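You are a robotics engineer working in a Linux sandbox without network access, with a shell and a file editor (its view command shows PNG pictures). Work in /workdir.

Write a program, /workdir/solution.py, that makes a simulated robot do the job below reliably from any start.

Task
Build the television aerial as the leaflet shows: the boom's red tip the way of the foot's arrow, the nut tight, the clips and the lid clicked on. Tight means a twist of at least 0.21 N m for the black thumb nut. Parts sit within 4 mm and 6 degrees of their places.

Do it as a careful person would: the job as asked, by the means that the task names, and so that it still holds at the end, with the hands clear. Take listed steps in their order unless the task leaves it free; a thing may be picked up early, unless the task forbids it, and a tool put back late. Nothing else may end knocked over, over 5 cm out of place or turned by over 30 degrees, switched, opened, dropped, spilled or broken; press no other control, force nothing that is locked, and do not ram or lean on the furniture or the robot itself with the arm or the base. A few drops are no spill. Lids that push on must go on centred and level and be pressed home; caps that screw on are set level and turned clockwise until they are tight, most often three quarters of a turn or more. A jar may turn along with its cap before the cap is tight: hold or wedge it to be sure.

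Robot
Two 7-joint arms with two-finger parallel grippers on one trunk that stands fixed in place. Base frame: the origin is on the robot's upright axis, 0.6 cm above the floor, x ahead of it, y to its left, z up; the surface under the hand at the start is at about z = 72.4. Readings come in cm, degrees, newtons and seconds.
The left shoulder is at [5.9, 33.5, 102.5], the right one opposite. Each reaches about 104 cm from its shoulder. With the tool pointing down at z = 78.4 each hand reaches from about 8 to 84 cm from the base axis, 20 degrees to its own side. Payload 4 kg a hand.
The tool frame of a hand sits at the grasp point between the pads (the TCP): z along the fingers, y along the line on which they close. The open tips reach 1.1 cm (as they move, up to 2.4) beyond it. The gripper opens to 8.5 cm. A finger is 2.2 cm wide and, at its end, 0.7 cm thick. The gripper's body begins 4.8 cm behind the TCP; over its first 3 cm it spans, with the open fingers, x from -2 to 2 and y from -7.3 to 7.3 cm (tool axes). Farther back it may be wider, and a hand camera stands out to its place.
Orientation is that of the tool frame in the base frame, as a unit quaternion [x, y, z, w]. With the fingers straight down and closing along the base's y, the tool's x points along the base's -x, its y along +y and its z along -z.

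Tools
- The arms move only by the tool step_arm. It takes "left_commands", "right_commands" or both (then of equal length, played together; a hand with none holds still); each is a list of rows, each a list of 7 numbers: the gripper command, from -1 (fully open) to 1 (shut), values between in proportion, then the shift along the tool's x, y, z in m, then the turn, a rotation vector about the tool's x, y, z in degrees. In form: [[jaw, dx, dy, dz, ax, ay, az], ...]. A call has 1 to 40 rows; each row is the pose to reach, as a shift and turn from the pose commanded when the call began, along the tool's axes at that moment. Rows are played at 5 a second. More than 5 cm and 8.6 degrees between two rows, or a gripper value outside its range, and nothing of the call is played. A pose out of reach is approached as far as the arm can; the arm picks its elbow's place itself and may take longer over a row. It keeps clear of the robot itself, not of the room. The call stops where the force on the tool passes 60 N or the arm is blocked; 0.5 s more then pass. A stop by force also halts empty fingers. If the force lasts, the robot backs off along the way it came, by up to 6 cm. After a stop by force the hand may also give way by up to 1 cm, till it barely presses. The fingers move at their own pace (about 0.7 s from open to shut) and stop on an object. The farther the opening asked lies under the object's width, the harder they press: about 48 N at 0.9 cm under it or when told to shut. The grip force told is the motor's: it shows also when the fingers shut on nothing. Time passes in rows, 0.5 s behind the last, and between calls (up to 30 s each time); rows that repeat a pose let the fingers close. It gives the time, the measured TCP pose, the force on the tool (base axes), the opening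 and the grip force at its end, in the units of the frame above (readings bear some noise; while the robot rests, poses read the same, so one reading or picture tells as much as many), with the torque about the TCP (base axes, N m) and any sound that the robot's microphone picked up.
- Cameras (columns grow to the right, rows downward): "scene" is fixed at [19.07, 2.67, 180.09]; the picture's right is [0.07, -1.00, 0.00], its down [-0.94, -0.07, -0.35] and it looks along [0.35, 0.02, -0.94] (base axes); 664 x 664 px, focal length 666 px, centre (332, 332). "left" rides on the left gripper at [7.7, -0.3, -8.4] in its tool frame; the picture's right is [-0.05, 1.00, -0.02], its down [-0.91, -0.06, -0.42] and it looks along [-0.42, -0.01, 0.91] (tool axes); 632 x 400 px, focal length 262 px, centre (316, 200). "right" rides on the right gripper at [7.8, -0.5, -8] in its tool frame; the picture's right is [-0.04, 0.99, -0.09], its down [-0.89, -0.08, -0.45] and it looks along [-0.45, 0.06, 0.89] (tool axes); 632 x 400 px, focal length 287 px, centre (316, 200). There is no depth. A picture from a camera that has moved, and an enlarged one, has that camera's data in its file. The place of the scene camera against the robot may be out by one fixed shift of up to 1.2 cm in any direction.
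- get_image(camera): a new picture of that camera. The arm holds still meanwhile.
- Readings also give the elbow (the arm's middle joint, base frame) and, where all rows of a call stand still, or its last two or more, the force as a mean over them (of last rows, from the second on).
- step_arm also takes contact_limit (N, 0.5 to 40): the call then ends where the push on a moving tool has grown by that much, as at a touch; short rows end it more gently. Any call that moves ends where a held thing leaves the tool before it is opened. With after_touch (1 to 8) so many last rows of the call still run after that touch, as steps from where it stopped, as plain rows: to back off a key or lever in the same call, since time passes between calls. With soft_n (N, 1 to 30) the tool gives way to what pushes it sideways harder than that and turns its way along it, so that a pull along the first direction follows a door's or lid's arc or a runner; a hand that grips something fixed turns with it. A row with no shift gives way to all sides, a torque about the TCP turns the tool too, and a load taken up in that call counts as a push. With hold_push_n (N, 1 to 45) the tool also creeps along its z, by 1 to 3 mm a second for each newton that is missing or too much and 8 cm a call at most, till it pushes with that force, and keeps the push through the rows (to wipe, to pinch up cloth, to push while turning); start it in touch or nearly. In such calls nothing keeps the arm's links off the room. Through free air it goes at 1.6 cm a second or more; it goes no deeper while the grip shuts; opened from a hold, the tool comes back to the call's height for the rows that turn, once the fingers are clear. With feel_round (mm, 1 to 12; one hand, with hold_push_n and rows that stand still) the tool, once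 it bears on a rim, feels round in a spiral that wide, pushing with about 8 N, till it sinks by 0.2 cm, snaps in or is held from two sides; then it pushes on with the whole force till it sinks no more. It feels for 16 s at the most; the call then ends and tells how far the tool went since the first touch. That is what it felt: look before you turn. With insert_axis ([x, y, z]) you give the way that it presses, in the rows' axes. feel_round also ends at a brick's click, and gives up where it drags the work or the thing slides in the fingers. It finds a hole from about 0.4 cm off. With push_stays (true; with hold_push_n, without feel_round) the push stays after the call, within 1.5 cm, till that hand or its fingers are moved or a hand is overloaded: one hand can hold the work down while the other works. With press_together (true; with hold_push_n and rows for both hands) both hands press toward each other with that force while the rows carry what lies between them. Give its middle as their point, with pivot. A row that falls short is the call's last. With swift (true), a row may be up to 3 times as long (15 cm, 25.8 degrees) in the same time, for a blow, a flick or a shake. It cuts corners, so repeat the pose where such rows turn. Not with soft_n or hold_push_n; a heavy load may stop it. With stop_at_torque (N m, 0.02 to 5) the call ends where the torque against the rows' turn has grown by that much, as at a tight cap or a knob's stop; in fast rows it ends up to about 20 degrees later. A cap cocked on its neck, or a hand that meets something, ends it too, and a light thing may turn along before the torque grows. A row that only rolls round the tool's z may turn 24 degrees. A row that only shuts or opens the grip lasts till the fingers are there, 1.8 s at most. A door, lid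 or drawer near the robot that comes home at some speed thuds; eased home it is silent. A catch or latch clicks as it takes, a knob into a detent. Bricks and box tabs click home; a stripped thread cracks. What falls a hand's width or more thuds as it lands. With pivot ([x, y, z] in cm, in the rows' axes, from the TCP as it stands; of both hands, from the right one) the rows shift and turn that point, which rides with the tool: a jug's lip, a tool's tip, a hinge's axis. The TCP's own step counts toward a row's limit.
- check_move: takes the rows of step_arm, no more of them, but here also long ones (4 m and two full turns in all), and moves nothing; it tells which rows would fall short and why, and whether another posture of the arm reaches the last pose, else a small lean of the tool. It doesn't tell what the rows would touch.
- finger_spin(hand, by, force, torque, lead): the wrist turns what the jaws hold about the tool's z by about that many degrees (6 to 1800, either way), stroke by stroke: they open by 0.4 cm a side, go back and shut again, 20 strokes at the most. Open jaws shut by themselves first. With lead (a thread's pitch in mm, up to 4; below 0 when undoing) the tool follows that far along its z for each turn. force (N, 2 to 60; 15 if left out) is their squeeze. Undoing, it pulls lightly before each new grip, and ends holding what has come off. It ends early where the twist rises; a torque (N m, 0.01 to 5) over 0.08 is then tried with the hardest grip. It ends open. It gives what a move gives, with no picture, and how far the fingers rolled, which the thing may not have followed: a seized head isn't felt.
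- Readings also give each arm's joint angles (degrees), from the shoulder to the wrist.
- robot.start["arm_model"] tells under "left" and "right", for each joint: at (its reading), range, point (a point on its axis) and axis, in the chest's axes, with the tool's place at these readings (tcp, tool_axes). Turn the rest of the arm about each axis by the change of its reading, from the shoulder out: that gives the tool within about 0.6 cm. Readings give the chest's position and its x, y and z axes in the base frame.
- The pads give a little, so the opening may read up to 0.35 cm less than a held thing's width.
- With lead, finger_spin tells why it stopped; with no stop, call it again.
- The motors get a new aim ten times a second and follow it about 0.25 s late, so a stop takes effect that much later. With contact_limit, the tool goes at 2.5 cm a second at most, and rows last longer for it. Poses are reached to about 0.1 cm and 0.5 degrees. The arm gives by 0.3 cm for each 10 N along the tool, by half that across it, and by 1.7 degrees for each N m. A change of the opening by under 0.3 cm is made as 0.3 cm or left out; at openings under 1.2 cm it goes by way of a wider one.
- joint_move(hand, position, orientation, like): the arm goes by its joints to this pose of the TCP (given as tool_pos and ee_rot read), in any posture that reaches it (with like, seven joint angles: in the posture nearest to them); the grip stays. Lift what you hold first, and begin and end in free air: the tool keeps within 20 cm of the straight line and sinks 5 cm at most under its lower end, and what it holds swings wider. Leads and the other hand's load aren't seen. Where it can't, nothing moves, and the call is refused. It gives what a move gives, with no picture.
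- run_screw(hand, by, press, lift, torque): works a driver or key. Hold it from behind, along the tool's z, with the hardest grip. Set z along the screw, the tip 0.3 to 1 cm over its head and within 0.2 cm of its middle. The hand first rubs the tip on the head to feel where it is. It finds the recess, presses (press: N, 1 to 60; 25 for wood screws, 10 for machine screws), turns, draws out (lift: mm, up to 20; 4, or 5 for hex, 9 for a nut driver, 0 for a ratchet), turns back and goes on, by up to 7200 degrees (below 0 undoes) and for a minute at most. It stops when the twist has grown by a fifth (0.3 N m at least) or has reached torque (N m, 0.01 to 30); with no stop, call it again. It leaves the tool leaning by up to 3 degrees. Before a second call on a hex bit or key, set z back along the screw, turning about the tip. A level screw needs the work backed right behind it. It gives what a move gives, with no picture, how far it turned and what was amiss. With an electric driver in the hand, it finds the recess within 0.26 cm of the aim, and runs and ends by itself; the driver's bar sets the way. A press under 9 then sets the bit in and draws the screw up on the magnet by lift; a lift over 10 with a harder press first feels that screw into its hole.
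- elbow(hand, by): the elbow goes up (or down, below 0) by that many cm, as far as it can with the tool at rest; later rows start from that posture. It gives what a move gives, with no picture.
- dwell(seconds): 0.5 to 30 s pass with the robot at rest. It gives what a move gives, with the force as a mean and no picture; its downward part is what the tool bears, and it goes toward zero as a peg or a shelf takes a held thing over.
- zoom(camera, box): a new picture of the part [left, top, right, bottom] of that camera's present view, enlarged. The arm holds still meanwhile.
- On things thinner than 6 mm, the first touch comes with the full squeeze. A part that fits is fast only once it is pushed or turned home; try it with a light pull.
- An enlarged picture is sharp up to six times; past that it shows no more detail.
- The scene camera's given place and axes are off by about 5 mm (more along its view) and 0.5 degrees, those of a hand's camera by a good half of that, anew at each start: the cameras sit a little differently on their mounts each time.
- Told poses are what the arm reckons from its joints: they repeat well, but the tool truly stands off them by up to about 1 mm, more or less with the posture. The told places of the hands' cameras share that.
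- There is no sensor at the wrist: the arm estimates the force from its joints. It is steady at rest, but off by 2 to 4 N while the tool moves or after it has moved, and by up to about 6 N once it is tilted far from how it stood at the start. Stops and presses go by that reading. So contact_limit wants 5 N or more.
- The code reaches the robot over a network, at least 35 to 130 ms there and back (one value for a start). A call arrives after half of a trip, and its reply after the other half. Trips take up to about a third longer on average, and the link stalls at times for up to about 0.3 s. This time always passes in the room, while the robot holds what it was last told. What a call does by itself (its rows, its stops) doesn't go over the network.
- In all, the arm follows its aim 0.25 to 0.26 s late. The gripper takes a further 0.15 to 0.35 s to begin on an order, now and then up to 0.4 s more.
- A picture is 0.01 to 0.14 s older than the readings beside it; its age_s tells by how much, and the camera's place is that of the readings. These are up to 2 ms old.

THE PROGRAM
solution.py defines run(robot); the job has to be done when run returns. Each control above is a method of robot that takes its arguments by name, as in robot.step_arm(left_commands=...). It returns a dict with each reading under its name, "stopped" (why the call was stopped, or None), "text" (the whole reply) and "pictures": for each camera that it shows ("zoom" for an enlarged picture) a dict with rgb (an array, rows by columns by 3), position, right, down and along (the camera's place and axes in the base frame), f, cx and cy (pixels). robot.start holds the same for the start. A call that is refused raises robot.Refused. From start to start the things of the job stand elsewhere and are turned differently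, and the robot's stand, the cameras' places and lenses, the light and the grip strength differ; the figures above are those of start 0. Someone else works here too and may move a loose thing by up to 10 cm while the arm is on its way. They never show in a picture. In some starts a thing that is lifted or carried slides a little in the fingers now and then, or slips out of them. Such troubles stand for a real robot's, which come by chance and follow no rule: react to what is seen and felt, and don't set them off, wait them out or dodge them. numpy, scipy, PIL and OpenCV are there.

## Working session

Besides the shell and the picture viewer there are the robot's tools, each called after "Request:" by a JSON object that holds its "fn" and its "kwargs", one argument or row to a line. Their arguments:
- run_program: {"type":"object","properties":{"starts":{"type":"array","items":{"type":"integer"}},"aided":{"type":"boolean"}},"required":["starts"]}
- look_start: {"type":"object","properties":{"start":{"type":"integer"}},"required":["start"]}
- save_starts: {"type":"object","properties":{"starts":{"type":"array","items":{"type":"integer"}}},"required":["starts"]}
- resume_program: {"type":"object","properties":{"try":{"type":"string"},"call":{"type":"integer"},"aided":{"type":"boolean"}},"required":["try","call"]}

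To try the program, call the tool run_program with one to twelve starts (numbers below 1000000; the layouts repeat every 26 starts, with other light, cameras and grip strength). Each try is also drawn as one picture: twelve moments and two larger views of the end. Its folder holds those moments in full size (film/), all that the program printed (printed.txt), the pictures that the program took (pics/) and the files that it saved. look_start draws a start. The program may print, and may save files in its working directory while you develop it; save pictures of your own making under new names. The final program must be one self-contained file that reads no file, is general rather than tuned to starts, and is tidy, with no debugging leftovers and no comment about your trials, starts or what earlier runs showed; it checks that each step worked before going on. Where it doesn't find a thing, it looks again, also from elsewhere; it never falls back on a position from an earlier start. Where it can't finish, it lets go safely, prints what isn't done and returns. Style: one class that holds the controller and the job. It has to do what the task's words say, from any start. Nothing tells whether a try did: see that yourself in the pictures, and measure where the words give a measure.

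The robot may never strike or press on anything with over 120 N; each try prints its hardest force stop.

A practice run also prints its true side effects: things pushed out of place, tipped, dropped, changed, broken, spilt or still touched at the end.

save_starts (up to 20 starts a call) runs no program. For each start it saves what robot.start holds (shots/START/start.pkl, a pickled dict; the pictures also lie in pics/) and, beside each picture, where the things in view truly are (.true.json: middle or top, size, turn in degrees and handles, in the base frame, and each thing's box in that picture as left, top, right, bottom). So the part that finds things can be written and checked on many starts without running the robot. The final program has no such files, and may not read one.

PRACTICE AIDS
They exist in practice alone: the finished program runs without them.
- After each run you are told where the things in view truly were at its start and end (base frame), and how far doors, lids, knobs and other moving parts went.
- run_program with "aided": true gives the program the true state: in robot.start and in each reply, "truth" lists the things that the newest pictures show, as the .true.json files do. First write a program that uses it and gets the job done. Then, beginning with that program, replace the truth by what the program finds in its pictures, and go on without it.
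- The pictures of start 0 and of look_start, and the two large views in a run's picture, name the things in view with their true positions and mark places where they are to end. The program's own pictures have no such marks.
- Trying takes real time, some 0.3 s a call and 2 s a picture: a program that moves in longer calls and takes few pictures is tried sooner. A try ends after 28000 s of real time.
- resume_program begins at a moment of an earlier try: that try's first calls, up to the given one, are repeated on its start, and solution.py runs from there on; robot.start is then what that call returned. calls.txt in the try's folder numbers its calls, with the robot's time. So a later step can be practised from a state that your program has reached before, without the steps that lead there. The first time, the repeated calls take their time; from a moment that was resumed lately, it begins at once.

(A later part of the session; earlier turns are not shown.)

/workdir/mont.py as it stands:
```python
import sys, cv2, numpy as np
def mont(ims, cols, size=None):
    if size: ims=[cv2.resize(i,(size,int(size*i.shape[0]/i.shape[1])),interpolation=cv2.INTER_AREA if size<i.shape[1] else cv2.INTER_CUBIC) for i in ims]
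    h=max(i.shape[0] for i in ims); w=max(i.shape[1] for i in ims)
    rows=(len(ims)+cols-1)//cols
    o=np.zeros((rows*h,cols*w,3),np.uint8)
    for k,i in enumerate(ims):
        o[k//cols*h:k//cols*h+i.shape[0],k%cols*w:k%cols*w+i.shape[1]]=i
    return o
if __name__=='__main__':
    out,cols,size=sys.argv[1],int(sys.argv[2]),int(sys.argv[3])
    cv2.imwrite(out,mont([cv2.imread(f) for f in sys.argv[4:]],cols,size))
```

Request:
{"fn": "run_program", "kwargs": {
  "starts": [0,1,2,3,4,6,8,9,11,12,26,34],
  "aided": true
}}

```text
start 0: the program ran to its end; ended at 83 s after 82 calls; force stops 0; side effects: none; picture: runs/013_start0/film.png
truly, at the start (base frame, cm): aerial foot middle [69.3, 11.4, 77.3], turned 166.0 degrees; aerial boom middle [50.9, 8.5, 74.2], turned 90.0 degrees; green balun board middle [56.1, 34.4, 74.0], turned -158.0 degrees; black thumb nut middle [59.9, -6.9, 74.1], turned 111.0 degrees; long reflector rod middle [64.1, 48.0, 74.0], turned -89.0 degrees; folded dipole loop middle [55.8, -18.6, 74.9], turned -104.0 degrees; grey dipole lid middle [56.5, 20.9, 73.9], turned -98.0 degrees; blue director rod middle [61.7, 37.9, 74.7], turned -87.0 degrees; blue director rod middle [70.5, -33.5, 73.4], turned -100.0 degrees; yellow director rod middle [71.5, -14.3, 74.0], turned -11.0 degrees; yellow director rod middle [52.0, -27.3, 74.7], turned -80.0 degrees; orange director rod middle [34.8, -10.3, 73.2], turned 138.0 degrees; orange director rod middle [59.0, -33.9, 73.2], turned -82.0 degrees; green work board middle [61.7, 8.7, 72.8], turned -90.0 degrees
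truly, at the end (base frame, cm): aerial foot middle [69.3, 11.4, 77.3], turned 166.0 degrees; aerial boom middle [50.9, 8.5, 74.2], turned 90.0 degrees; green balun board middle [56.1, 34.4, 74.0], turned -158.0 degrees; black thumb nut middle [59.9, -6.9, 74.1], turned 111.0 degrees; long reflector rod middle [64.1, 48.0, 74.0], turned -89.0 degrees; folded dipole loop middle [55.8, -18.6, 74.9], turned -104.0 degrees; grey dipole lid middle [56.5, 20.9, 73.9], turned -98.0 degrees; blue director rod middle [61.7, 37.9, 74.7], turned -87.0 degrees; blue director rod middle [70.5, -33.5, 73.4], turned -100.0 degrees; yellow director rod middle [71.5, -14.3, 74.0], turned -11.0 degrees; yellow director rod middle [52.0, -27.3, 74.7], turned -80.0 degrees; orange director rod middle [34.8, -10.3, 73.2], turned 138.0 degrees; orange director rod middle [59.0, -33.9, 73.2], turned -82.0 degrees; red valve middle [58.8, 56.9, 76.4], turned -110.0 degrees
    left [-8.8, -3.2, -2.2, 112.7, -0.1, 70.6, 6.8] [3.61, 33.22, 144.5]
    right [5.7, -3.6, 5.6, 113.2, 0.4, 70.6, -0.2] [3.5, -33.8, 144.5]
    right [12.7, 5.9, -11.0, 109.6, 0.9, 64.3, -24.0] [10.19, -32.61, 144.31]
    left [6.5, 6.4, -18.1, 109.3, 1.9, 64.3, -25.3] [10.51, 33.1, 144.3]
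74.11807751655579

start 1: the program ran to its end; ended at 88 s after 88 calls; force stops 0; side effects: none; picture: runs/013_start1/film.png
truly, at the start (base frame, cm): aerial foot middle [62.2, -13.0, 78.2], turned -89.0 degrees; aerial boom middle [50.3, -5.4, 75.3], turned 88.0 degrees; green balun board middle [56.5, 11.7, 75.1], turned -159.0 degrees; black thumb nut middle [75.2, -39.7, 75.2], turned -68.0 degrees; long reflector rod middle [61.1, 30.6, 75.8], turned 79.0 degrees; folded dipole loop middle [61.0, 24.0, 75.9], turned 77.0 degrees; grey dipole lid middle [60.6, 18.1, 75.0], turned 158.0 degrees; blue director rod middle [52.3, -39.8, 75.1], turned -176.0 degrees; blue director rod middle [47.1, -44.6, 75.1], turned -19.0 degrees; yellow director rod middle [71.3, -48.4, 74.5], turned -100.0 degrees; yellow director rod middle [60.5, -44.4, 75.1], turned -63.0 degrees; orange director rod middle [52.9, -29.4, 75.8], turned 84.0 degrees; orange director rod middle [70.8, -28.9, 75.1], turned 87.0 degrees; green work board middle [61.8, -5.5, 74.0], turned -92.0 degrees; aerial leaflet middle [88.3, -7.0, 86.3], turned -92.0 degrees; red valve middle [60.4, 42.6, 77.7], turned -112.0 degrees
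truly, at the end (base frame, cm): aerial foot middle [62.2, -13.0, 78.2], turned -89.0 degrees; aerial boom middle [50.3, -5.4, 75.3], turned 88.0 degrees; green balun board middle [56.5, 11.7, 75.1], turned -159.0 degrees; black thumb nut middle [75.2, -39.7, 75.2], turned -68.0 degrees; long reflector rod middle [61.1, 30.6, 75.8], turned 79.0 degrees; folded dipole loop middle [61.0, 24.0, 75.9], turned 77.0 degrees; grey dipole lid middle [60.6, 18.1, 75.0], turned 158.0 degrees; blue director rod middle [47.1, -44.6, 75.1], turned -19.0 degrees; yellow director rod middle [71.3, -48.4, 74.5], turned -100.0 degrees; yellow director rod middle [60.5, -44.4, 75.1], turned -63.0 degrees; orange director rod middle [52.9, -29.4, 75.8], turned 84.0 degrees; orange director rod middle [70.8, -28.9, 75.1], turned 87.0 degrees; red valve middle [60.4, 42.6, 77.7], turned -112.0 degrees; black metal valve middle [60.6, 48.6, 77.5], turned -52.0 degrees; tall glass valve middle [66.5, 42.4, 79.4], turned -122.0 degrees; gold valve middle [60.8, 54.5, 77.7], turned -82.0 degrees
    left [-3.0, -3.5, 3.4, 113.0, 0.2, 70.3, 6.3] [3.4, 33.4, 144.5]
    right [8.0, -3.7, 7.8, 113.3, 0.5, 70.6, -0.4] [3.49, -33.91, 144.5]
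None err [ 0.05 -0.29  0.11] 0.47 right t 23.0 [ 60.05  -8.29 104.11] yaw -0.1 F [1.5, 0.3, -0.4] T [-0.08, 0.04, 0.1] w 8.51 g 0.0  []
    right [14.6, 6.0, -9.4, 109.2, 1.0, 64.7, -24.5] [10.31, -32.5, 144.31]
    left [7.5, 6.8, -17.4, 108.5, 2.1, 65.2, -26.0] [10.79, 32.91, 144.29]
78.75915932655334

start 2: the program ran to its end; ended at 85 s after 82 calls; force stops 0; side effects: none; picture: runs/013_start2/film.png
truly, at the start (base frame, cm): aerial foot middle [76.3, 19.4, 77.5], turned 95.0 degrees; aerial boom middle [60.5, 10.8, 74.5], turned 92.0 degrees; green balun board middle [65.6, 29.4, 74.3], turned -17.0 degrees; black thumb nut middle [69.7, -5.1, 74.4], turned 116.0 degrees; long reflector rod middle [80.2, 49.6, 74.3], turned 86.0 degrees; folded dipole loop middle [70.7, 44.6, 75.1], turned -71.0 degrees; grey dipole lid middle [72.8, 37.6, 74.2], turned 125.0 degrees; blue director rod middle [63.2, -17.1, 75.0], turned 93.0 degrees; blue director rod middle [84.4, -26.5, 74.3], turned -123.0 degrees; yellow director rod middle [58.9, -35.0, 73.5], turned 113.0 degrees; yellow director rod middle [61.8, -22.0, 75.0], turned 67.0 degrees; orange director rod middle [63.8, -11.4, 75.0], turned 101.0 degrees; orange director rod middle [65.1, 4.9, 74.3], turned -7.0 degrees; red valve middle [66.7, 56.9, 76.9], turned -108.0 degrees; green work board middle [71.5, 12.3, 73.1], turned -89.0 degrees
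truly, at the end (base frame, cm): aerial foot middle [76.3, 19.4, 77.5], turned 95.0 degrees; aerial boom middle [60.5, 10.8, 74.5], turned 92.0 degrees; green balun board middle [65.6, 29.4, 74.3], turned -17.0 degrees; black thumb nut middle [69.7, -5.1, 74.4], turned 116.0 degrees; long reflector rod middle [80.2, 49.6, 74.3], turned 86.0 degrees; folded dipole loop middle [70.7, 44.6, 75.1], turned -71.0 degrees; grey dipole lid middle [72.8, 37.6, 74.2], turned 125.0 degrees; blue director rod middle [63.2, -17.1, 75.0], turned 93.0 degrees; blue director rod middle [84.4, -26.5, 74.3], turned -123.0 degrees; yellow director rod middle [58.9, -35.0, 73.5], turned 113.0 degrees; yellow director rod middle [61.8, -22.0, 75.0], turned 67.0 degrees; orange director rod middle [63.8, -11.4, 75.0], turned 101.0 degrees; orange director rod middle [65.1, 4.9, 74.3], turned -7.0 degrees
    left [-9.6, -3.3, -3.1, 112.9, 0.0, 70.3, 6.7] [3.5, 33.1, 144.5]
    right [3.6, -3.7, 3.5, 113.3, 0.4, 70.3, -0.2] [3.31, -33.7, 144.48]
    right [14.1, 6.2, -9.8, 109.2, 1.0, 64.7, -24.1] [10.39, -32.5, 144.31]
    left [9.0, 6.3, -15.7, 109.0, 1.8, 64.7, -25.9] [10.51, 32.91, 144.32]
74.61670780181885

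start 3: the program ran to its end; ended at 90 s after 88 calls; force stops 0; side effects: none; picture: runs/013_start3/film.png
truly, at the start (base frame, cm): aerial foot middle [66.3, 17.9, 77.4], turned 136.0 degrees; aerial boom middle [50.7, 9.7, 74.5], turned 94.0 degrees; green balun board middle [56.3, 52.3, 74.0], turned -104.0 degrees; black thumb nut middle [57.8, -7.2, 74.4], turned -148.0 degrees; long reflector rod middle [59.7, 46.9, 74.3], turned -74.0 degrees; folded dipole loop middle [59.6, 41.7, 75.2], turned 94.0 degrees; grey dipole lid middle [64.1, 36.2, 74.2], turned -160.0 degrees; blue director rod middle [55.4, -18.6, 75.0], turned -120.0 degrees; blue director rod middle [69.3, -31.8, 73.7], turned -101.0 degrees; yellow director rod middle [68.7, -12.4, 75.0], turned 82.0 degrees; yellow director rod middle [51.1, -31.7, 74.1], turned -86.0 degrees; orange director rod middle [58.2, -14.9, 75.0], turned 86.0 degrees; orange director rod middle [72.1, -19.1, 75.0], turned 50.0 degrees; green work board middle [61.9, 10.9, 73.2], turned -86.0 degrees; tall glass valve middle [61.2, 58.9, 78.7], turned -116.0 degrees; red valve middle [55.0, 58.5, 77.0], turned -106.0 degrees
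truly, at the end (base frame, cm): aerial foot middle [66.3, 17.9, 77.4], turned 136.0 degrees; aerial boom middle [50.7, 9.7, 74.5], turned 94.0 degrees; green balun board middle [56.3, 52.3, 74.0], turned -104.0 degrees; black thumb nut middle [57.8, -7.2, 74.4], turned -148.0 degrees; long reflector rod middle [59.7, 46.9, 74.3], turned -74.0 degrees; folded dipole loop middle [59.6, 41.7, 75.2], turned 94.0 degrees; grey dipole lid middle [64.1, 36.2, 74.2], turned -160.0 degrees; blue director rod middle [55.4, -18.6, 75.0], turned -120.0 degrees; blue director rod middle [69.3, -31.8, 73.7], turned -101.0 degrees; yellow director rod middle [68.7, -12.4, 75.0], turned 82.0 degrees; yellow director rod middle [51.1, -31.7, 74.1], turned -86.0 degrees; orange director rod middle [58.2, -14.9, 75.0], turned 86.0 degrees; orange director rod middle [72.1, -19.1, 75.0], turned 50.0 degrees; red valve middle [55.0, 58.5, 77.0], turned -106.0 degrees; black metal valve middle [50.1, 63.8, 76.2], turned 1.0 degrees; tall glass valve middle [61.2, 58.9, 78.7], turned -116.0 degrees
    left [-16.2, -3.0, -9.1, 112.6, -0.5, 70.5, 7.4] [3.59, 32.88, 144.5]
    right [3.1, -3.5, 3.1, 113.1, 0.3, 70.6, 0.0] [3.48, -33.7, 144.5]
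    right [14.1, 6.1, -10.0, 109.0, 1.3, 65.1, -24.8] [10.29, -32.52, 144.28]
None err [ 0.01 -0.24  0.28] 0.45 left t 43.9 [ 60.01  35.76 104.28] yaw 0.1 F [0.3, -0.6, 1.2] T [-0.07, 0.12, -0.02] w 8.51 g 0.1  []
    left [0.2, 6.9, -25.4, 108.8, 3.2, 64.7, -27.0] [10.79, 33.6, 144.29]
79.8915114402771

start 4: the program ran to its end; ended at 93 s after 88 calls; force stops 0; side effects: none; picture: runs/013_start4/film.png
truly, at the start (base frame, cm): aerial foot middle [69.2, 17.0, 79.0], turned -11.0 degrees; aerial boom middle [56.9, 13.1, 75.8], turned 96.0 degrees; green balun board middle [61.8, 34.7, 75.6], turned 151.0 degrees; black thumb nut middle [68.3, -26.5, 74.9], turned 9.0 degrees; long reflector rod middle [60.1, 55.9, 75.6], turned -92.0 degrees; folded dipole loop middle [65.1, 45.3, 76.5], turned 93.0 degrees; grey dipole lid middle [68.8, 39.7, 75.5], turned -130.0 degrees; blue director rod middle [62.9, -12.3, 76.3], turned 99.0 degrees; blue director rod middle [80.8, -27.8, 74.8], turned 123.0 degrees; yellow director rod middle [66.2, -4.6, 75.6], turned 40.0 degrees; yellow director rod middle [62.0, -21.5, 76.3], turned 109.0 degrees; orange director rod middle [53.6, -7.5, 74.8], turned -175.0 degrees; orange director rod middle [79.9, -8.0, 75.6], turned -124.0 degrees; green work board middle [67.5, 14.5, 74.4], turned -84.0 degrees
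truly, at the end (base frame, cm): aerial foot middle [69.2, 17.0, 79.0], turned -11.0 degrees; aerial boom middle [56.9, 13.1, 75.8], turned 96.0 degrees; green balun board middle [61.8, 34.7, 75.6], turned 151.0 degrees; black thumb nut middle [68.3, -26.5, 74.9], turned 9.0 degrees; long reflector rod middle [60.1, 55.9, 75.6], turned -92.0 degrees; folded dipole loop middle [65.1, 45.3, 76.5], turned 93.0 degrees; grey dipole lid middle [68.8, 39.7, 75.5], turned -130.0 degrees; blue director rod middle [62.9, -12.3, 76.3], turned 99.0 degrees; blue director rod middle [80.8, -27.8, 74.8], turned 123.0 degrees; yellow director rod middle [66.2, -4.6, 75.6], turned 40.0 degrees; yellow director rod middle [62.0, -21.5, 76.3], turned 109.0 degrees; orange director rod middle [79.9, -8.0, 75.6], turned -124.0 degrees; red valve middle [59.3, 61.8, 78.2], turned -104.0 degrees
    left [-16.4, -2.9, -9.4, 112.4, -0.4, 70.8, 7.1] [3.69, 32.89, 144.52]
    right [6.5, -3.8, 6.4, 113.3, 0.4, 70.5, -0.2] [3.4, -33.81, 144.51]
    right [13.5, 6.0, -10.4, 109.3, 1.1, 64.5, -24.3] [10.29, -32.5, 144.3]
    left [1.1, 6.3, -24.7, 109.4, 3.3, 64.2, -27.2] [10.39, 33.49, 144.32]
77.99933815002441

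start 6: the program ran to its end; ended at 83 s after 82 calls; force stops 0; side effects: none; picture: runs/013_start6/film.png
truly, at the start (base frame, cm): aerial foot middle [70.0, 14.4, 78.8], turned 76.0 degrees; aerial boom middle [59.5, 5.5, 75.6], turned 89.0 degrees; green balun board middle [62.6, 28.7, 75.4], turned 65.0 degrees; black thumb nut middle [66.5, -34.2, 74.8], turned -153.0 degrees; long reflector rod middle [70.2, 48.1, 74.7], turned -100.0 degrees; folded dipole loop middle [70.9, 35.9, 76.3], turned 100.0 degrees; grey dipole lid middle [73.2, 29.9, 75.3], turned 92.0 degrees; blue director rod middle [57.4, -27.4, 76.2], turned -84.0 degrees; blue director rod middle [78.9, -20.4, 75.4], turned 52.0 degrees; yellow director rod middle [79.3, -30.9, 75.4], turned -44.0 degrees; yellow director rod middle [60.3, -21.8, 76.2], turned -70.0 degrees; orange director rod middle [62.0, -17.3, 76.2], turned 105.0 degrees; orange director rod middle [63.9, -7.1, 75.4], turned 3.0 degrees; green work board middle [69.4, 5.7, 74.2], turned -93.0 degrees
truly, at the end (base frame, cm): aerial foot middle [70.0, 14.4, 78.8], turned 76.0 degrees; aerial boom middle [59.5, 5.5, 75.6], turned 89.0 degrees; green balun board middle [62.6, 28.7, 75.4], turned 65.0 degrees; black thumb nut middle [66.5, -34.2, 74.8], turned -153.0 degrees; long reflector rod middle [70.2, 48.1, 74.7], turned -100.0 degrees; folded dipole loop middle [70.9, 35.9, 76.3], turned 100.0 degrees; grey dipole lid middle [73.2, 29.9, 75.3], turned 92.0 degrees; blue director rod middle [57.4, -27.4, 76.2], turned -84.0 degrees; blue director rod middle [78.9, -20.4, 75.4], turned 52.0 degrees; yellow director rod middle [79.3, -30.9, 75.4], turned -44.0 degrees; yellow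 director rod middle [60.3, -21.8, 76.2], turned -70.0 degrees; orange director rod middle [62.0, -17.3, 76.2], turned 105.0 degrees; orange director rod middle [63.9, -7.1, 75.4], turned 3.0 degrees
    left [-9.3, -3.5, -2.4, 113.0, -0.3, 70.2, 6.9] [3.4, 33.09, 144.5]
    right [4.6, -3.6, 4.3, 113.2, 0.6, 70.5, -0.5] [3.5, -33.7, 144.5]
    right [12.8, 6.4, -11.7, 108.9, 1.5, 65.1, -25.2] [10.49, -32.5, 144.3]
None err [ 0.14  0.16 -0.22] 0.36 left t 47.6 [ 60.14  14.16 103.78] yaw 0.4 F [0.1, 0.4, 0.9] T [-0.17, 0.0, -0.04] w 8.5 g 0.0  []
    left [7.2, 6.5, -17.4, 109.1, 2.0, 64.6, -25.7] [10.6, 32.99, 144.29]
73.30923509597778

start 8: the program ran to its end; ended at 94 s after 88 calls; force stops 0; side effects: none; picture: runs/013_start8/film.png
truly, at the start (base frame, cm): aerial foot middle [64.2, 26.3, 78.1], turned 22.0 degrees; aerial boom middle [53.5, 15.7, 75.0], turned 95.0 degrees; green balun board middle [59.1, 52.7, 74.8], turned -11.0 degrees; black thumb nut middle [59.9, -5.4, 75.0], turned 165.0 degrees; long reflector rod middle [59.6, 49.6, 75.6], turned 92.0 degrees; folded dipole loop middle [61.9, 45.7, 75.7], turned 95.0 degrees; grey dipole lid middle [67.3, 39.4, 74.7], turned 7.0 degrees; blue director rod middle [52.1, -15.1, 74.8], turned -175.0 degrees; blue director rod middle [63.7, -27.3, 74.3], turned -122.0 degrees; yellow director rod middle [74.8, -10.9, 74.9], turned 112.0 degrees; yellow director rod middle [57.6, -27.5, 74.5], turned -138.0 degrees; orange director rod middle [60.9, -12.6, 75.6], turned 41.0 degrees; orange director rod middle [84.7, -26.5, 74.1], turned 135.0 degrees; green work board middle [64.5, 14.3, 73.7], turned -85.0 degrees; red valve middle [56.9, 61.9, 77.4], turned -105.0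 degrees; tall glass valve middle [63.0, 62.5, 79.0], turned -115.0 degrees
truly, at the end (base frame, cm): aerial foot middle [64.2, 26.3, 78.1], turned 22.0 degrees; aerial boom middle [53.5, 15.7, 75.0], turned 95.0 degrees; green balun board middle [59.1, 52.7, 74.8], turned -11.0 degrees; black thumb nut middle [59.9, -5.4, 75.0], turned 165.0 degrees; long reflector rod middle [59.6, 49.6, 75.6], turned 92.0 degrees; folded dipole loop middle [61.9, 45.7, 75.7], turned 95.0 degrees; grey dipole lid middle [67.3, 39.4, 74.7], turned 7.0 degrees; blue director rod middle [52.1, -15.1, 74.8], turned -175.0 degrees; blue director rod middle [63.7, -27.3, 74.3], turned -122.0 degrees; yellow director rod middle [74.8, -10.9, 74.9], turned 112.0 degrees; yellow director rod middle [57.6, -27.5, 74.5], turned -138.0 degrees; orange director rod middle [60.9, -12.6, 75.6], turned 41.0 degrees; orange director rod middle [84.7, -26.5, 74.1], turned 135.0 degrees; red valve middle [56.9, 61.9, 77.4], turned -105.0 degrees
    left [-16.3, -3.0, -9.1, 112.6, -0.5, 70.5, 7.5] [3.6, 32.9, 144.5]
    right [5.4, -3.7, 5.4, 113.3, 0.2, 70.5, 0.0] [3.4, -33.8, 144.51]
None err [ 0.01 -0.3   0.02] 0.22 right t 25.2 [ 60.01  -8.3  104.02] yaw 0.1 F [0.2, 0.6, -0.8] T [0.01, 0.07, 0.06] w 8.51 g 0.0  []
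    right [12.3, 6.1, -11.6, 109.1, 1.1, 64.8, -24.3] [10.4, -32.59, 144.29]
    left [-0.1, 6.6, -25.5, 109.2, 2.9, 64.4, -26.6] [10.61, 33.6, 144.32]
83.03612303733826

start 9: the program ran to its end; ended at 78 s after 82 calls; force stops 0; side effects: none; picture: runs/013_start9/film.png
truly, at the start (base frame, cm): aerial foot middle [75.5, -8.8, 78.0], turned 89.0 degrees; aerial boom middle [59.5, 2.1, 74.6], turned 84.0 degrees; green balun board middle [68.1, 6.6, 74.4], turned 128.0 degrees; black thumb nut middle [63.6, -34.9, 74.6], turned 173.0 degrees; long reflector rod middle [72.9, 40.4, 75.2], turned 125.0 degrees; folded dipole loop middle [78.6, 25.7, 75.4], turned -113.0 degrees; grey dipole lid middle [70.7, 15.6, 74.3], turned -106.0 degrees; blue director rod middle [59.8, -29.2, 75.2], turned -95.0 degrees; blue director rod middle [71.9, -34.5, 74.5], turned -19.0 degrees; yellow director rod middle [75.0, -24.7, 75.2], turned 84.0 degrees; yellow director rod middle [48.3, -15.7, 73.7], turned -174.0 degrees; orange director rod middle [61.2, -23.3, 75.2], turned 80.0 degrees; orange director rod middle [62.4, -37.9, 74.5], turned -109.0 degrees; green work board middle [70.5, 1.2, 73.2], turned -96.0 degrees
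truly, at the end (base frame, cm): aerial foot middle [75.5, -8.8, 78.0], turned 89.0 degrees; aerial boom middle [59.5, 2.1, 74.6], turned 84.0 degrees; green balun board middle [68.1, 6.6, 74.4], turned 128.0 degrees; black thumb nut middle [63.6, -34.9, 74.6], turned 173.0 degrees; long reflector rod middle [72.9, 40.4, 75.2], turned 125.0 degrees; folded dipole loop middle [78.6, 25.7, 75.4], turned -113.0 degrees; grey dipole lid middle [70.7, 15.6, 74.3], turned -106.0 degrees; blue director rod middle [59.8, -29.2, 75.2], turned -95.0 degrees; blue director rod middle [71.9, -34.5, 74.5], turned -19.0 degrees; yellow director rod middle [75.0, -24.7, 75.2], turned 84.0 degrees; yellow director rod middle [48.3, -15.7, 73.7], turned -174.0 degrees; orange director rod middle [61.2, -23.3, 75.2], turned 80.0 degrees; orange director rod middle [62.4, -37.9, 74.5], turned -109.0 degrees
    left [-1.9, -3.5, 4.5, 113.1, 0.2, 70.3, 6.5] [3.51, 33.51, 144.51]
    right [8.0, -3.7, 7.7, 113.2, 0.6, 70.6, -0.7] [3.5, -33.91, 144.5]
    right [14.3, 6.2, -9.4, 109.1, 0.9, 64.8, -24.2] [10.41, -32.41, 144.31]
    left [9.0, 6.3, -15.6, 109.2, 1.9, 64.5, -25.7] [10.51, 32.89, 144.3]
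70.0445442199707

start 11: the program ran to its end; ended at 89 s after 88 calls; force stops 0; side effects: none; picture: runs/013_start11/film.png
truly, at the start (base frame, cm): aerial foot middle [73.1, 18.0, 77.9], turned 163.0 degrees; aerial boom middle [56.1, 5.2, 74.6], turned 86.0 degrees; green balun board middle [63.4, 31.5, 74.4], turned 31.0 degrees; black thumb nut middle [68.9, -32.8, 74.5], turned 132.0 degrees; long reflector rod middle [77.8, 40.3, 75.2], turned -82.0 degrees; folded dipole loop middle [70.6, 34.2, 75.3], turned -85.0 degrees; grey dipole lid middle [61.9, 1.6, 74.3], turned -42.0 degrees; blue director rod middle [56.7, -25.5, 75.2], turned -105.0 degrees; blue director rod middle [71.9, -32.5, 75.2], turned -93.0 degrees; yellow director rod middle [77.8, -18.6, 74.4], turned -99.0 degrees; yellow director rod middle [56.5, -34.0, 74.4], turned 115.0 degrees; orange director rod middle [59.4, -21.6, 75.2], turned -107.0 degrees; orange director rod middle [74.9, -24.7, 75.2], turned -113.0 degrees; green work board middle [67.3, 4.8, 73.2], turned -94.0 degrees
truly, at the end (base frame, cm): aerial foot middle [73.1, 18.0, 77.9], turned 163.0 degrees; aerial boom middle [56.1, 5.2, 74.6], turned 86.0 degrees; green balun board middle [63.4, 31.5, 74.4], turned 31.0 degrees; black thumb nut middle [68.9, -32.8, 74.5], turned 132.0 degrees; long reflector rod middle [77.8, 40.3, 75.2], turned -82.0 degrees; folded dipole loop middle [70.6, 34.2, 75.3], turned -85.0 degrees; grey dipole lid middle [61.9, 1.6, 74.3], turned -42.0 degrees; blue director rod middle [56.7, -25.5, 75.2], turned -105.0 degrees; blue director rod middle [71.9, -32.5, 75.2], turned -93.0 degrees; yellow director rod middle [77.8, -18.6, 74.4],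 turned -99.0 degrees; yellow director rod middle [56.5, -34.0, 74.4], turned 115.0 degrees; orange director rod middle [59.4, -21.6, 75.2], turned -107.0 degrees; orange director rod middle [74.9, -24.7, 75.2], turned -113.0 degrees
    left [-8.2, -3.3, -1.5, 112.9, 0.0, 70.5, 6.9] [3.52, 33.21, 144.53]
    right [3.4, -3.7, 3.5, 113.2, 0.2, 70.5, 0.0] [3.41, -33.71, 144.47]
    right [14.5, 6.1, -9.8, 109.0, 1.2, 65.2, -25.2] [10.39, -32.4, 144.3]
    left [10.9, 6.0, -13.4, 109.5, 1.6, 64.3, -24.9] [10.3, 32.68, 144.29]
79.47229671478271

start 12: the program ran to its end; ended at 90 s after 88 calls; force stops 0; side effects: none; picture: runs/013_start12/film.png
truly, at the start (base frame, cm): aerial foot middle [71.3, -8.9, 77.5], turned 146.0 degrees; aerial boom middle [55.1, -7.5, 74.4], turned 85.0 degrees; green balun board middle [61.3, 7.9, 74.3], turned -60.0 degrees; black thumb nut middle [57.5, -24.2, 74.4], turned -106.0 degrees; long reflector rod middle [68.2, 31.8, 74.3], turned -59.0 degrees; folded dipole loop middle [69.7, 22.9, 75.1], turned -80.0 degrees; grey dipole lid middle [70.1, 15.2, 74.1], turned 114.0 degrees; blue director rod middle [72.3, -34.4, 75.0], turned -94.0 degrees; blue director rod middle [76.7, -39.7, 74.3], turned -109.0 degrees; yellow director rod middle [58.3, -37.5, 75.0], turned -107.0 degrees; yellow director rod middle [53.5, -42.6, 75.0], turned -93.0 degrees; orange director rod middle [58.6, -30.5, 75.0], turned -89.0 degrees; orange director rod middle [62.0, -50.4, 73.6], turned -142.0 degrees; green work board middle [66.5, -8.2, 73.1], turned -95.0 degrees
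truly, at the end (base frame, cm): aerial foot middle [71.3, -8.9, 77.5], turned 146.0 degrees; aerial boom middle [55.1, -7.5, 74.4], turned 85.0 degrees; green balun board middle [61.3, 7.9, 74.3], turned -60.0 degrees; long reflector rod middle [68.2, 31.8, 74.3], turned -59.0 degrees; folded dipole loop middle [69.7, 22.9, 75.1], turned -80.0 degrees; grey dipole lid middle [70.1, 15.2, 74.1], turned 114.0 degrees; blue director rod middle [72.3, -34.4, 75.0], turned -94.0 degrees; blue director rod middle [76.7, -39.7, 74.3], turned -109.0 degrees; yellow director rod middle [53.5, -42.6, 75.0], turned -93.0 degrees; orange director rod middle [58.6, -30.5, 75.0], turned -89.0 degrees; red valve middle [66.4, 39.0, 76.8], turned -115.0 degrees; black metal valve middle [66.9, 44.9, 76.6], turned -55.0 degrees
    left [-1.9, -3.5, 4.2, 113.0, 0.5, 70.4, 5.9] [3.52, 33.51, 144.49]
    right [1.5, -3.6, 1.7, 113.1, 0.1, 70.5, 0.0] [3.42, -33.61, 144.5]
    right [13.9, 6.0, -9.9, 109.3, 1.0, 64.5, -24.1] [10.3, -32.51, 144.3]
    left [9.2, 6.5, -15.3, 108.7, 1.7, 65.1, -25.3] [10.59, 32.81, 144.29]
76.6710216999054

start 26: the program ran to its end; ended at 79 s after 82 calls; force stops 0; side effects: none; picture: runs/013_start26/film.png
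truly, at the start (base frame, cm): aerial foot middle [69.3, 11.4, 77.3], turned 166.0 degrees; aerial boom middle [50.9, 8.5, 74.2], turned 90.0 degrees; green balun board middle [56.1, 34.4, 74.0], turned -158.0 degrees; black thumb nut middle [59.9, -6.9, 74.1], turned 111.0 degrees; long reflector rod middle [64.1, 48.0, 74.0], turned -89.0 degrees; folded dipole loop middle [55.8, -18.6, 74.9], turned -104.0 degrees; grey dipole lid middle [56.5, 20.9, 73.9], turned -98.0 degrees; blue director rod middle [61.7, 37.9, 74.7], turned -87.0 degrees; blue director rod middle [70.5, -33.3, 73.4], turned -101.0 degrees; yellow director rod middle [71.5, -14.3, 74.0], turned -11.0 degrees; yellow director rod middle [52.0, -27.3, 74.7], turned -80.0 degrees; orange director rod middle [34.9, -10.4, 73.2], turned 138.0 degrees; orange director rod middle [59.0, -33.9, 73.2], turned -82.0 degrees; green work board middle [61.7, 8.7, 72.8], turned -90.0 degrees; aerial leaflet middle [89.1, 3.6, 85.6], turned -91.0 degrees
truly, at the end (base frame, cm): aerial foot middle [69.3, 11.4, 77.3], turned 166.0 degrees; aerial boom middle [50.9, 8.5, 74.2], turned 90.0 degrees; green balun board middle [56.1, 34.4, 74.0], turned -158.0 degrees; black thumb nut middle [59.9, -6.9, 74.1], turned 111.0 degrees; long reflector rod middle [64.1, 48.0, 74.0], turned -89.0 degrees; folded dipole loop middle [55.8, -18.6, 74.9], turned -104.0 degrees; grey dipole lid middle [56.5, 20.9, 73.9], turned -98.0 degrees; blue director rod middle [61.7, 37.9, 74.7], turned -87.0 degrees; blue director rod middle [70.5, -33.3, 73.4], turned -101.0 degrees; yellow director rod middle [71.5, -14.3, 74.0], turned -11.0 degrees; yellow director rod middle [52.0, -27.3, 74.7], turned -80.0 degrees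; orange director rod middle [34.9, -10.4, 73.2], turned 138.0 degrees; orange director rod middle [59.0, -33.9, 73.2], turned -82.0 degrees; red valve middle [58.8, 56.9, 76.4], turned -110.0 degrees
    left [-12.8, -3.4, -6.0, 113.0, -0.3, 70.2, 7.1] [3.41, 33.0, 144.53]
    right [4.9, -3.6, 5.0, 113.2, 0.1, 70.5, 0.1] [3.5, -33.8, 144.5]
    right [12.8, 6.3, -11.7, 109.1, 1.5, 64.7, -25.0] [10.5, -32.52, 144.29]
    left [4.1, 6.9, -21.1, 108.6, 2.6, 65.1, -26.5] [10.79, 33.2, 144.31]
69.08335947990417

start 34: the program ran to its end; ended at 89 s after 88 calls; force stops 0; side effects: none; picture: runs/013_start34/film.png
truly, at the start (base frame, cm): aerial foot middle [64.2, 26.3, 78.1], turned 22.0 degrees; aerial boom middle [53.5, 15.7, 75.0], turned 95.0 degrees; green balun board middle [59.0, 52.7, 74.8], turned -11.0 degrees; black thumb nut middle [59.9, -5.4, 75.0], turned 165.0 degrees; long reflector rod middle [59.6, 49.6, 75.6], turned 92.0 degrees; folded dipole loop middle [61.9, 45.7, 75.7], turned 95.0 degrees; grey dipole lid middle [67.3, 39.4, 74.7], turned 7.0 degrees; blue director rod middle [52.1, -15.1, 74.8], turned -175.0 degrees; blue director rod middle [63.7, -27.4, 74.3], turned -121.0 degrees; yellow director rod middle [74.8, -10.8, 74.9], turned 112.0 degrees; yellow director rod middle [57.8, -27.5, 74.3], turned -49.0 degrees; orange director rod middle [60.9, -12.5, 75.6], turned 41.0 degrees; orange director rod middle [84.7, -26.5, 74.1], turned 135.0 degrees; red valve middle [56.9, 61.9, 77.4], turned -105.0 degrees; tall glass valve middle [62.9, 62.5, 79.0], turned -115.0 degrees; green work board middle [64.5, 14.3, 73.7], turned -85.0 degrees
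truly, at the end (base frame, cm): aerial foot middle [64.2, 26.3, 78.1], turned 22.0 degrees; aerial boom middle [53.5, 15.7, 75.0], turned 95.0 degrees; green balun board middle [59.0, 52.7, 74.8], turned -11.0 degrees; black thumb nut middle [59.9, -5.4, 75.0], turned 165.0 degrees; long reflector rod middle [59.6, 49.6, 75.6], turned 92.0 degrees; folded dipole loop middle [61.9, 45.7, 75.7], turned 95.0 degrees; grey dipole lid middle [67.3, 39.4, 74.7], turned 7.0 degrees; blue director rod middle [52.1, -15.1, 74.8], turned -175.0 degrees; blue director rod middle [63.7, -27.4, 74.3], turned -121.0 degrees; yellow director rod middle [74.8, -10.8, 74.9], turned 112.0 degrees; yellow director rod middle [57.8, -27.5, 74.3], turned -49.0 degrees; orange director rod middle [60.9, -12.5, 75.6], turned 41.0 degrees; orange director rod middle [84.7, -26.5, 74.1], turned 135.0 degrees; red valve middle [56.9, 61.9, 77.4], turned -105.0 degrees
    left [-5.3, -3.2, 1.4, 112.8, 0.0, 70.6, 6.5] [3.63, 33.3, 144.51]
    right [5.3, -3.6, 5.2, 113.2, 0.4, 70.6, -0.3] [3.51, -33.82, 144.5]
    right [12.5, 6.2, -11.5, 109.2, 1.2, 64.6, -24.7] [10.41, -32.61, 144.29]
    left [10.3, 5.9, -14.1, 109.6, 1.5, 64.2, -25.5] [10.2, 32.79, 144.41]
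81.24247694015503
```

```bash
df -h /workdir | tail -1
```

```text
/dev/vda        252G  2.2G   79G   3% /
```

```bash
cd /workdir
cat > exp/data.py <<'E'
import pickle,numpy as np,cv2,json,sys
sys.path.insert(0,'/workdir')
from mont import mont
S=[0,1,2,3,4,6,8,9,11,12,26,34]
def load(s): return pickle.load(open(f'/workdir/runs/013_start{s}/data.pkl','rb'))
def truth(d):
    T=[]
    for p in d['pics']:
        for t in p['truth']:
            if not any(u['name']==t['name'] and np.linalg.norm(np.subtract(u['centre'],t['centre']))<1 for u in T): T.append(t)
    return T
def save(ims,cols,size=None,f='a'): cv2.imwrite(f'/workdir/tmp/{f}.png',mont([np.ascontiguousarray(i[...,::-1]) for i in ims],cols,size))
E
cd exp; python3 -c "
from data import *
ims=[]
for s,k in ((8,1),(8,4),(3,4),(1,1)):
    ims.append([p for p in load(s)['pics'] if p['tag']=='survey'][k]['rgb'][:680])
save(ims,2,1000)"
```

```text
(no output)
```

View /workdir/tmp/a.png

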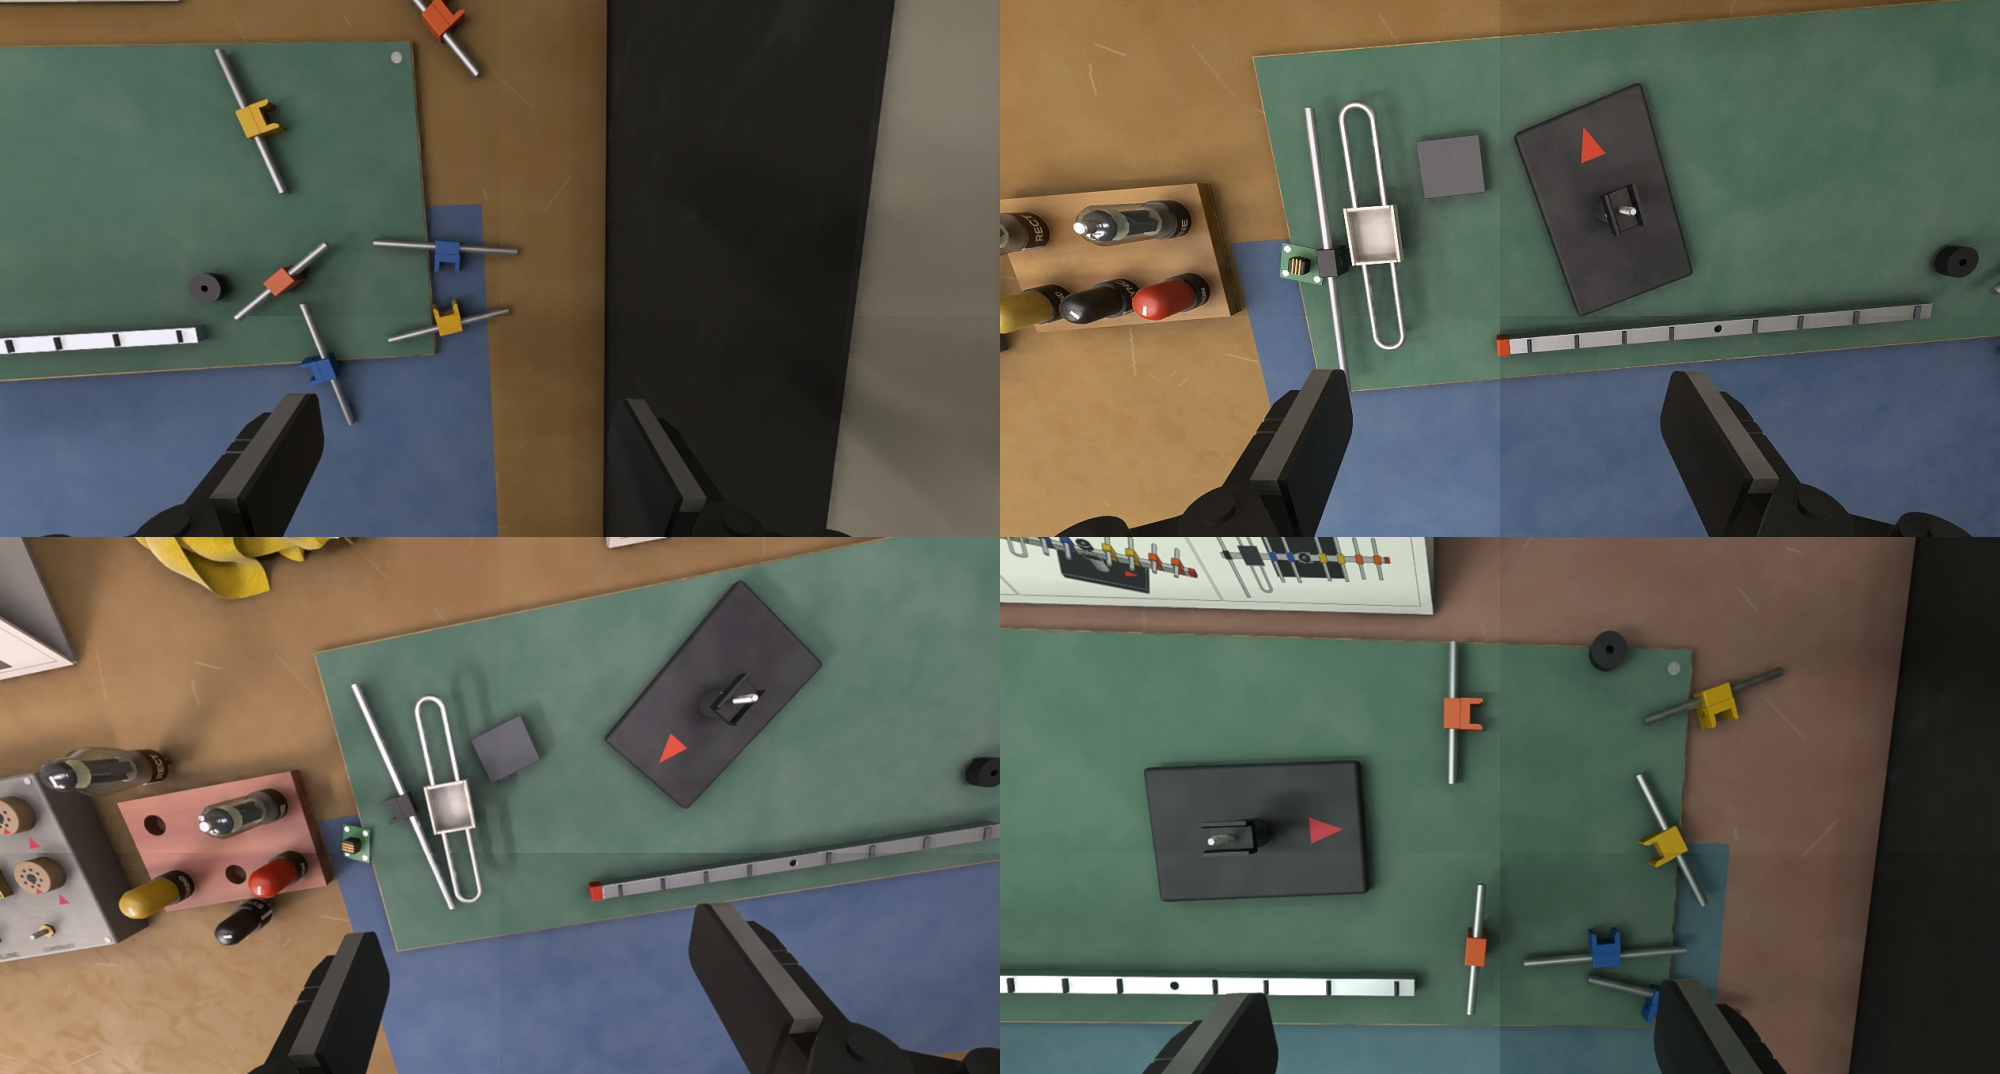

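```bash
cd /workdir/exp; python3 -c "
from data import *
d=load(4)
ims=[p['rgb'] for p in d['pics'] if p['tag'] in('dipole loop','balun','lid')]
ims+=[p['rgb'][380:780,316:948] for p in d['pics'] if p['tag']=='fingers'][3:]
save(ims,3)"
```

```text
(no output)
```

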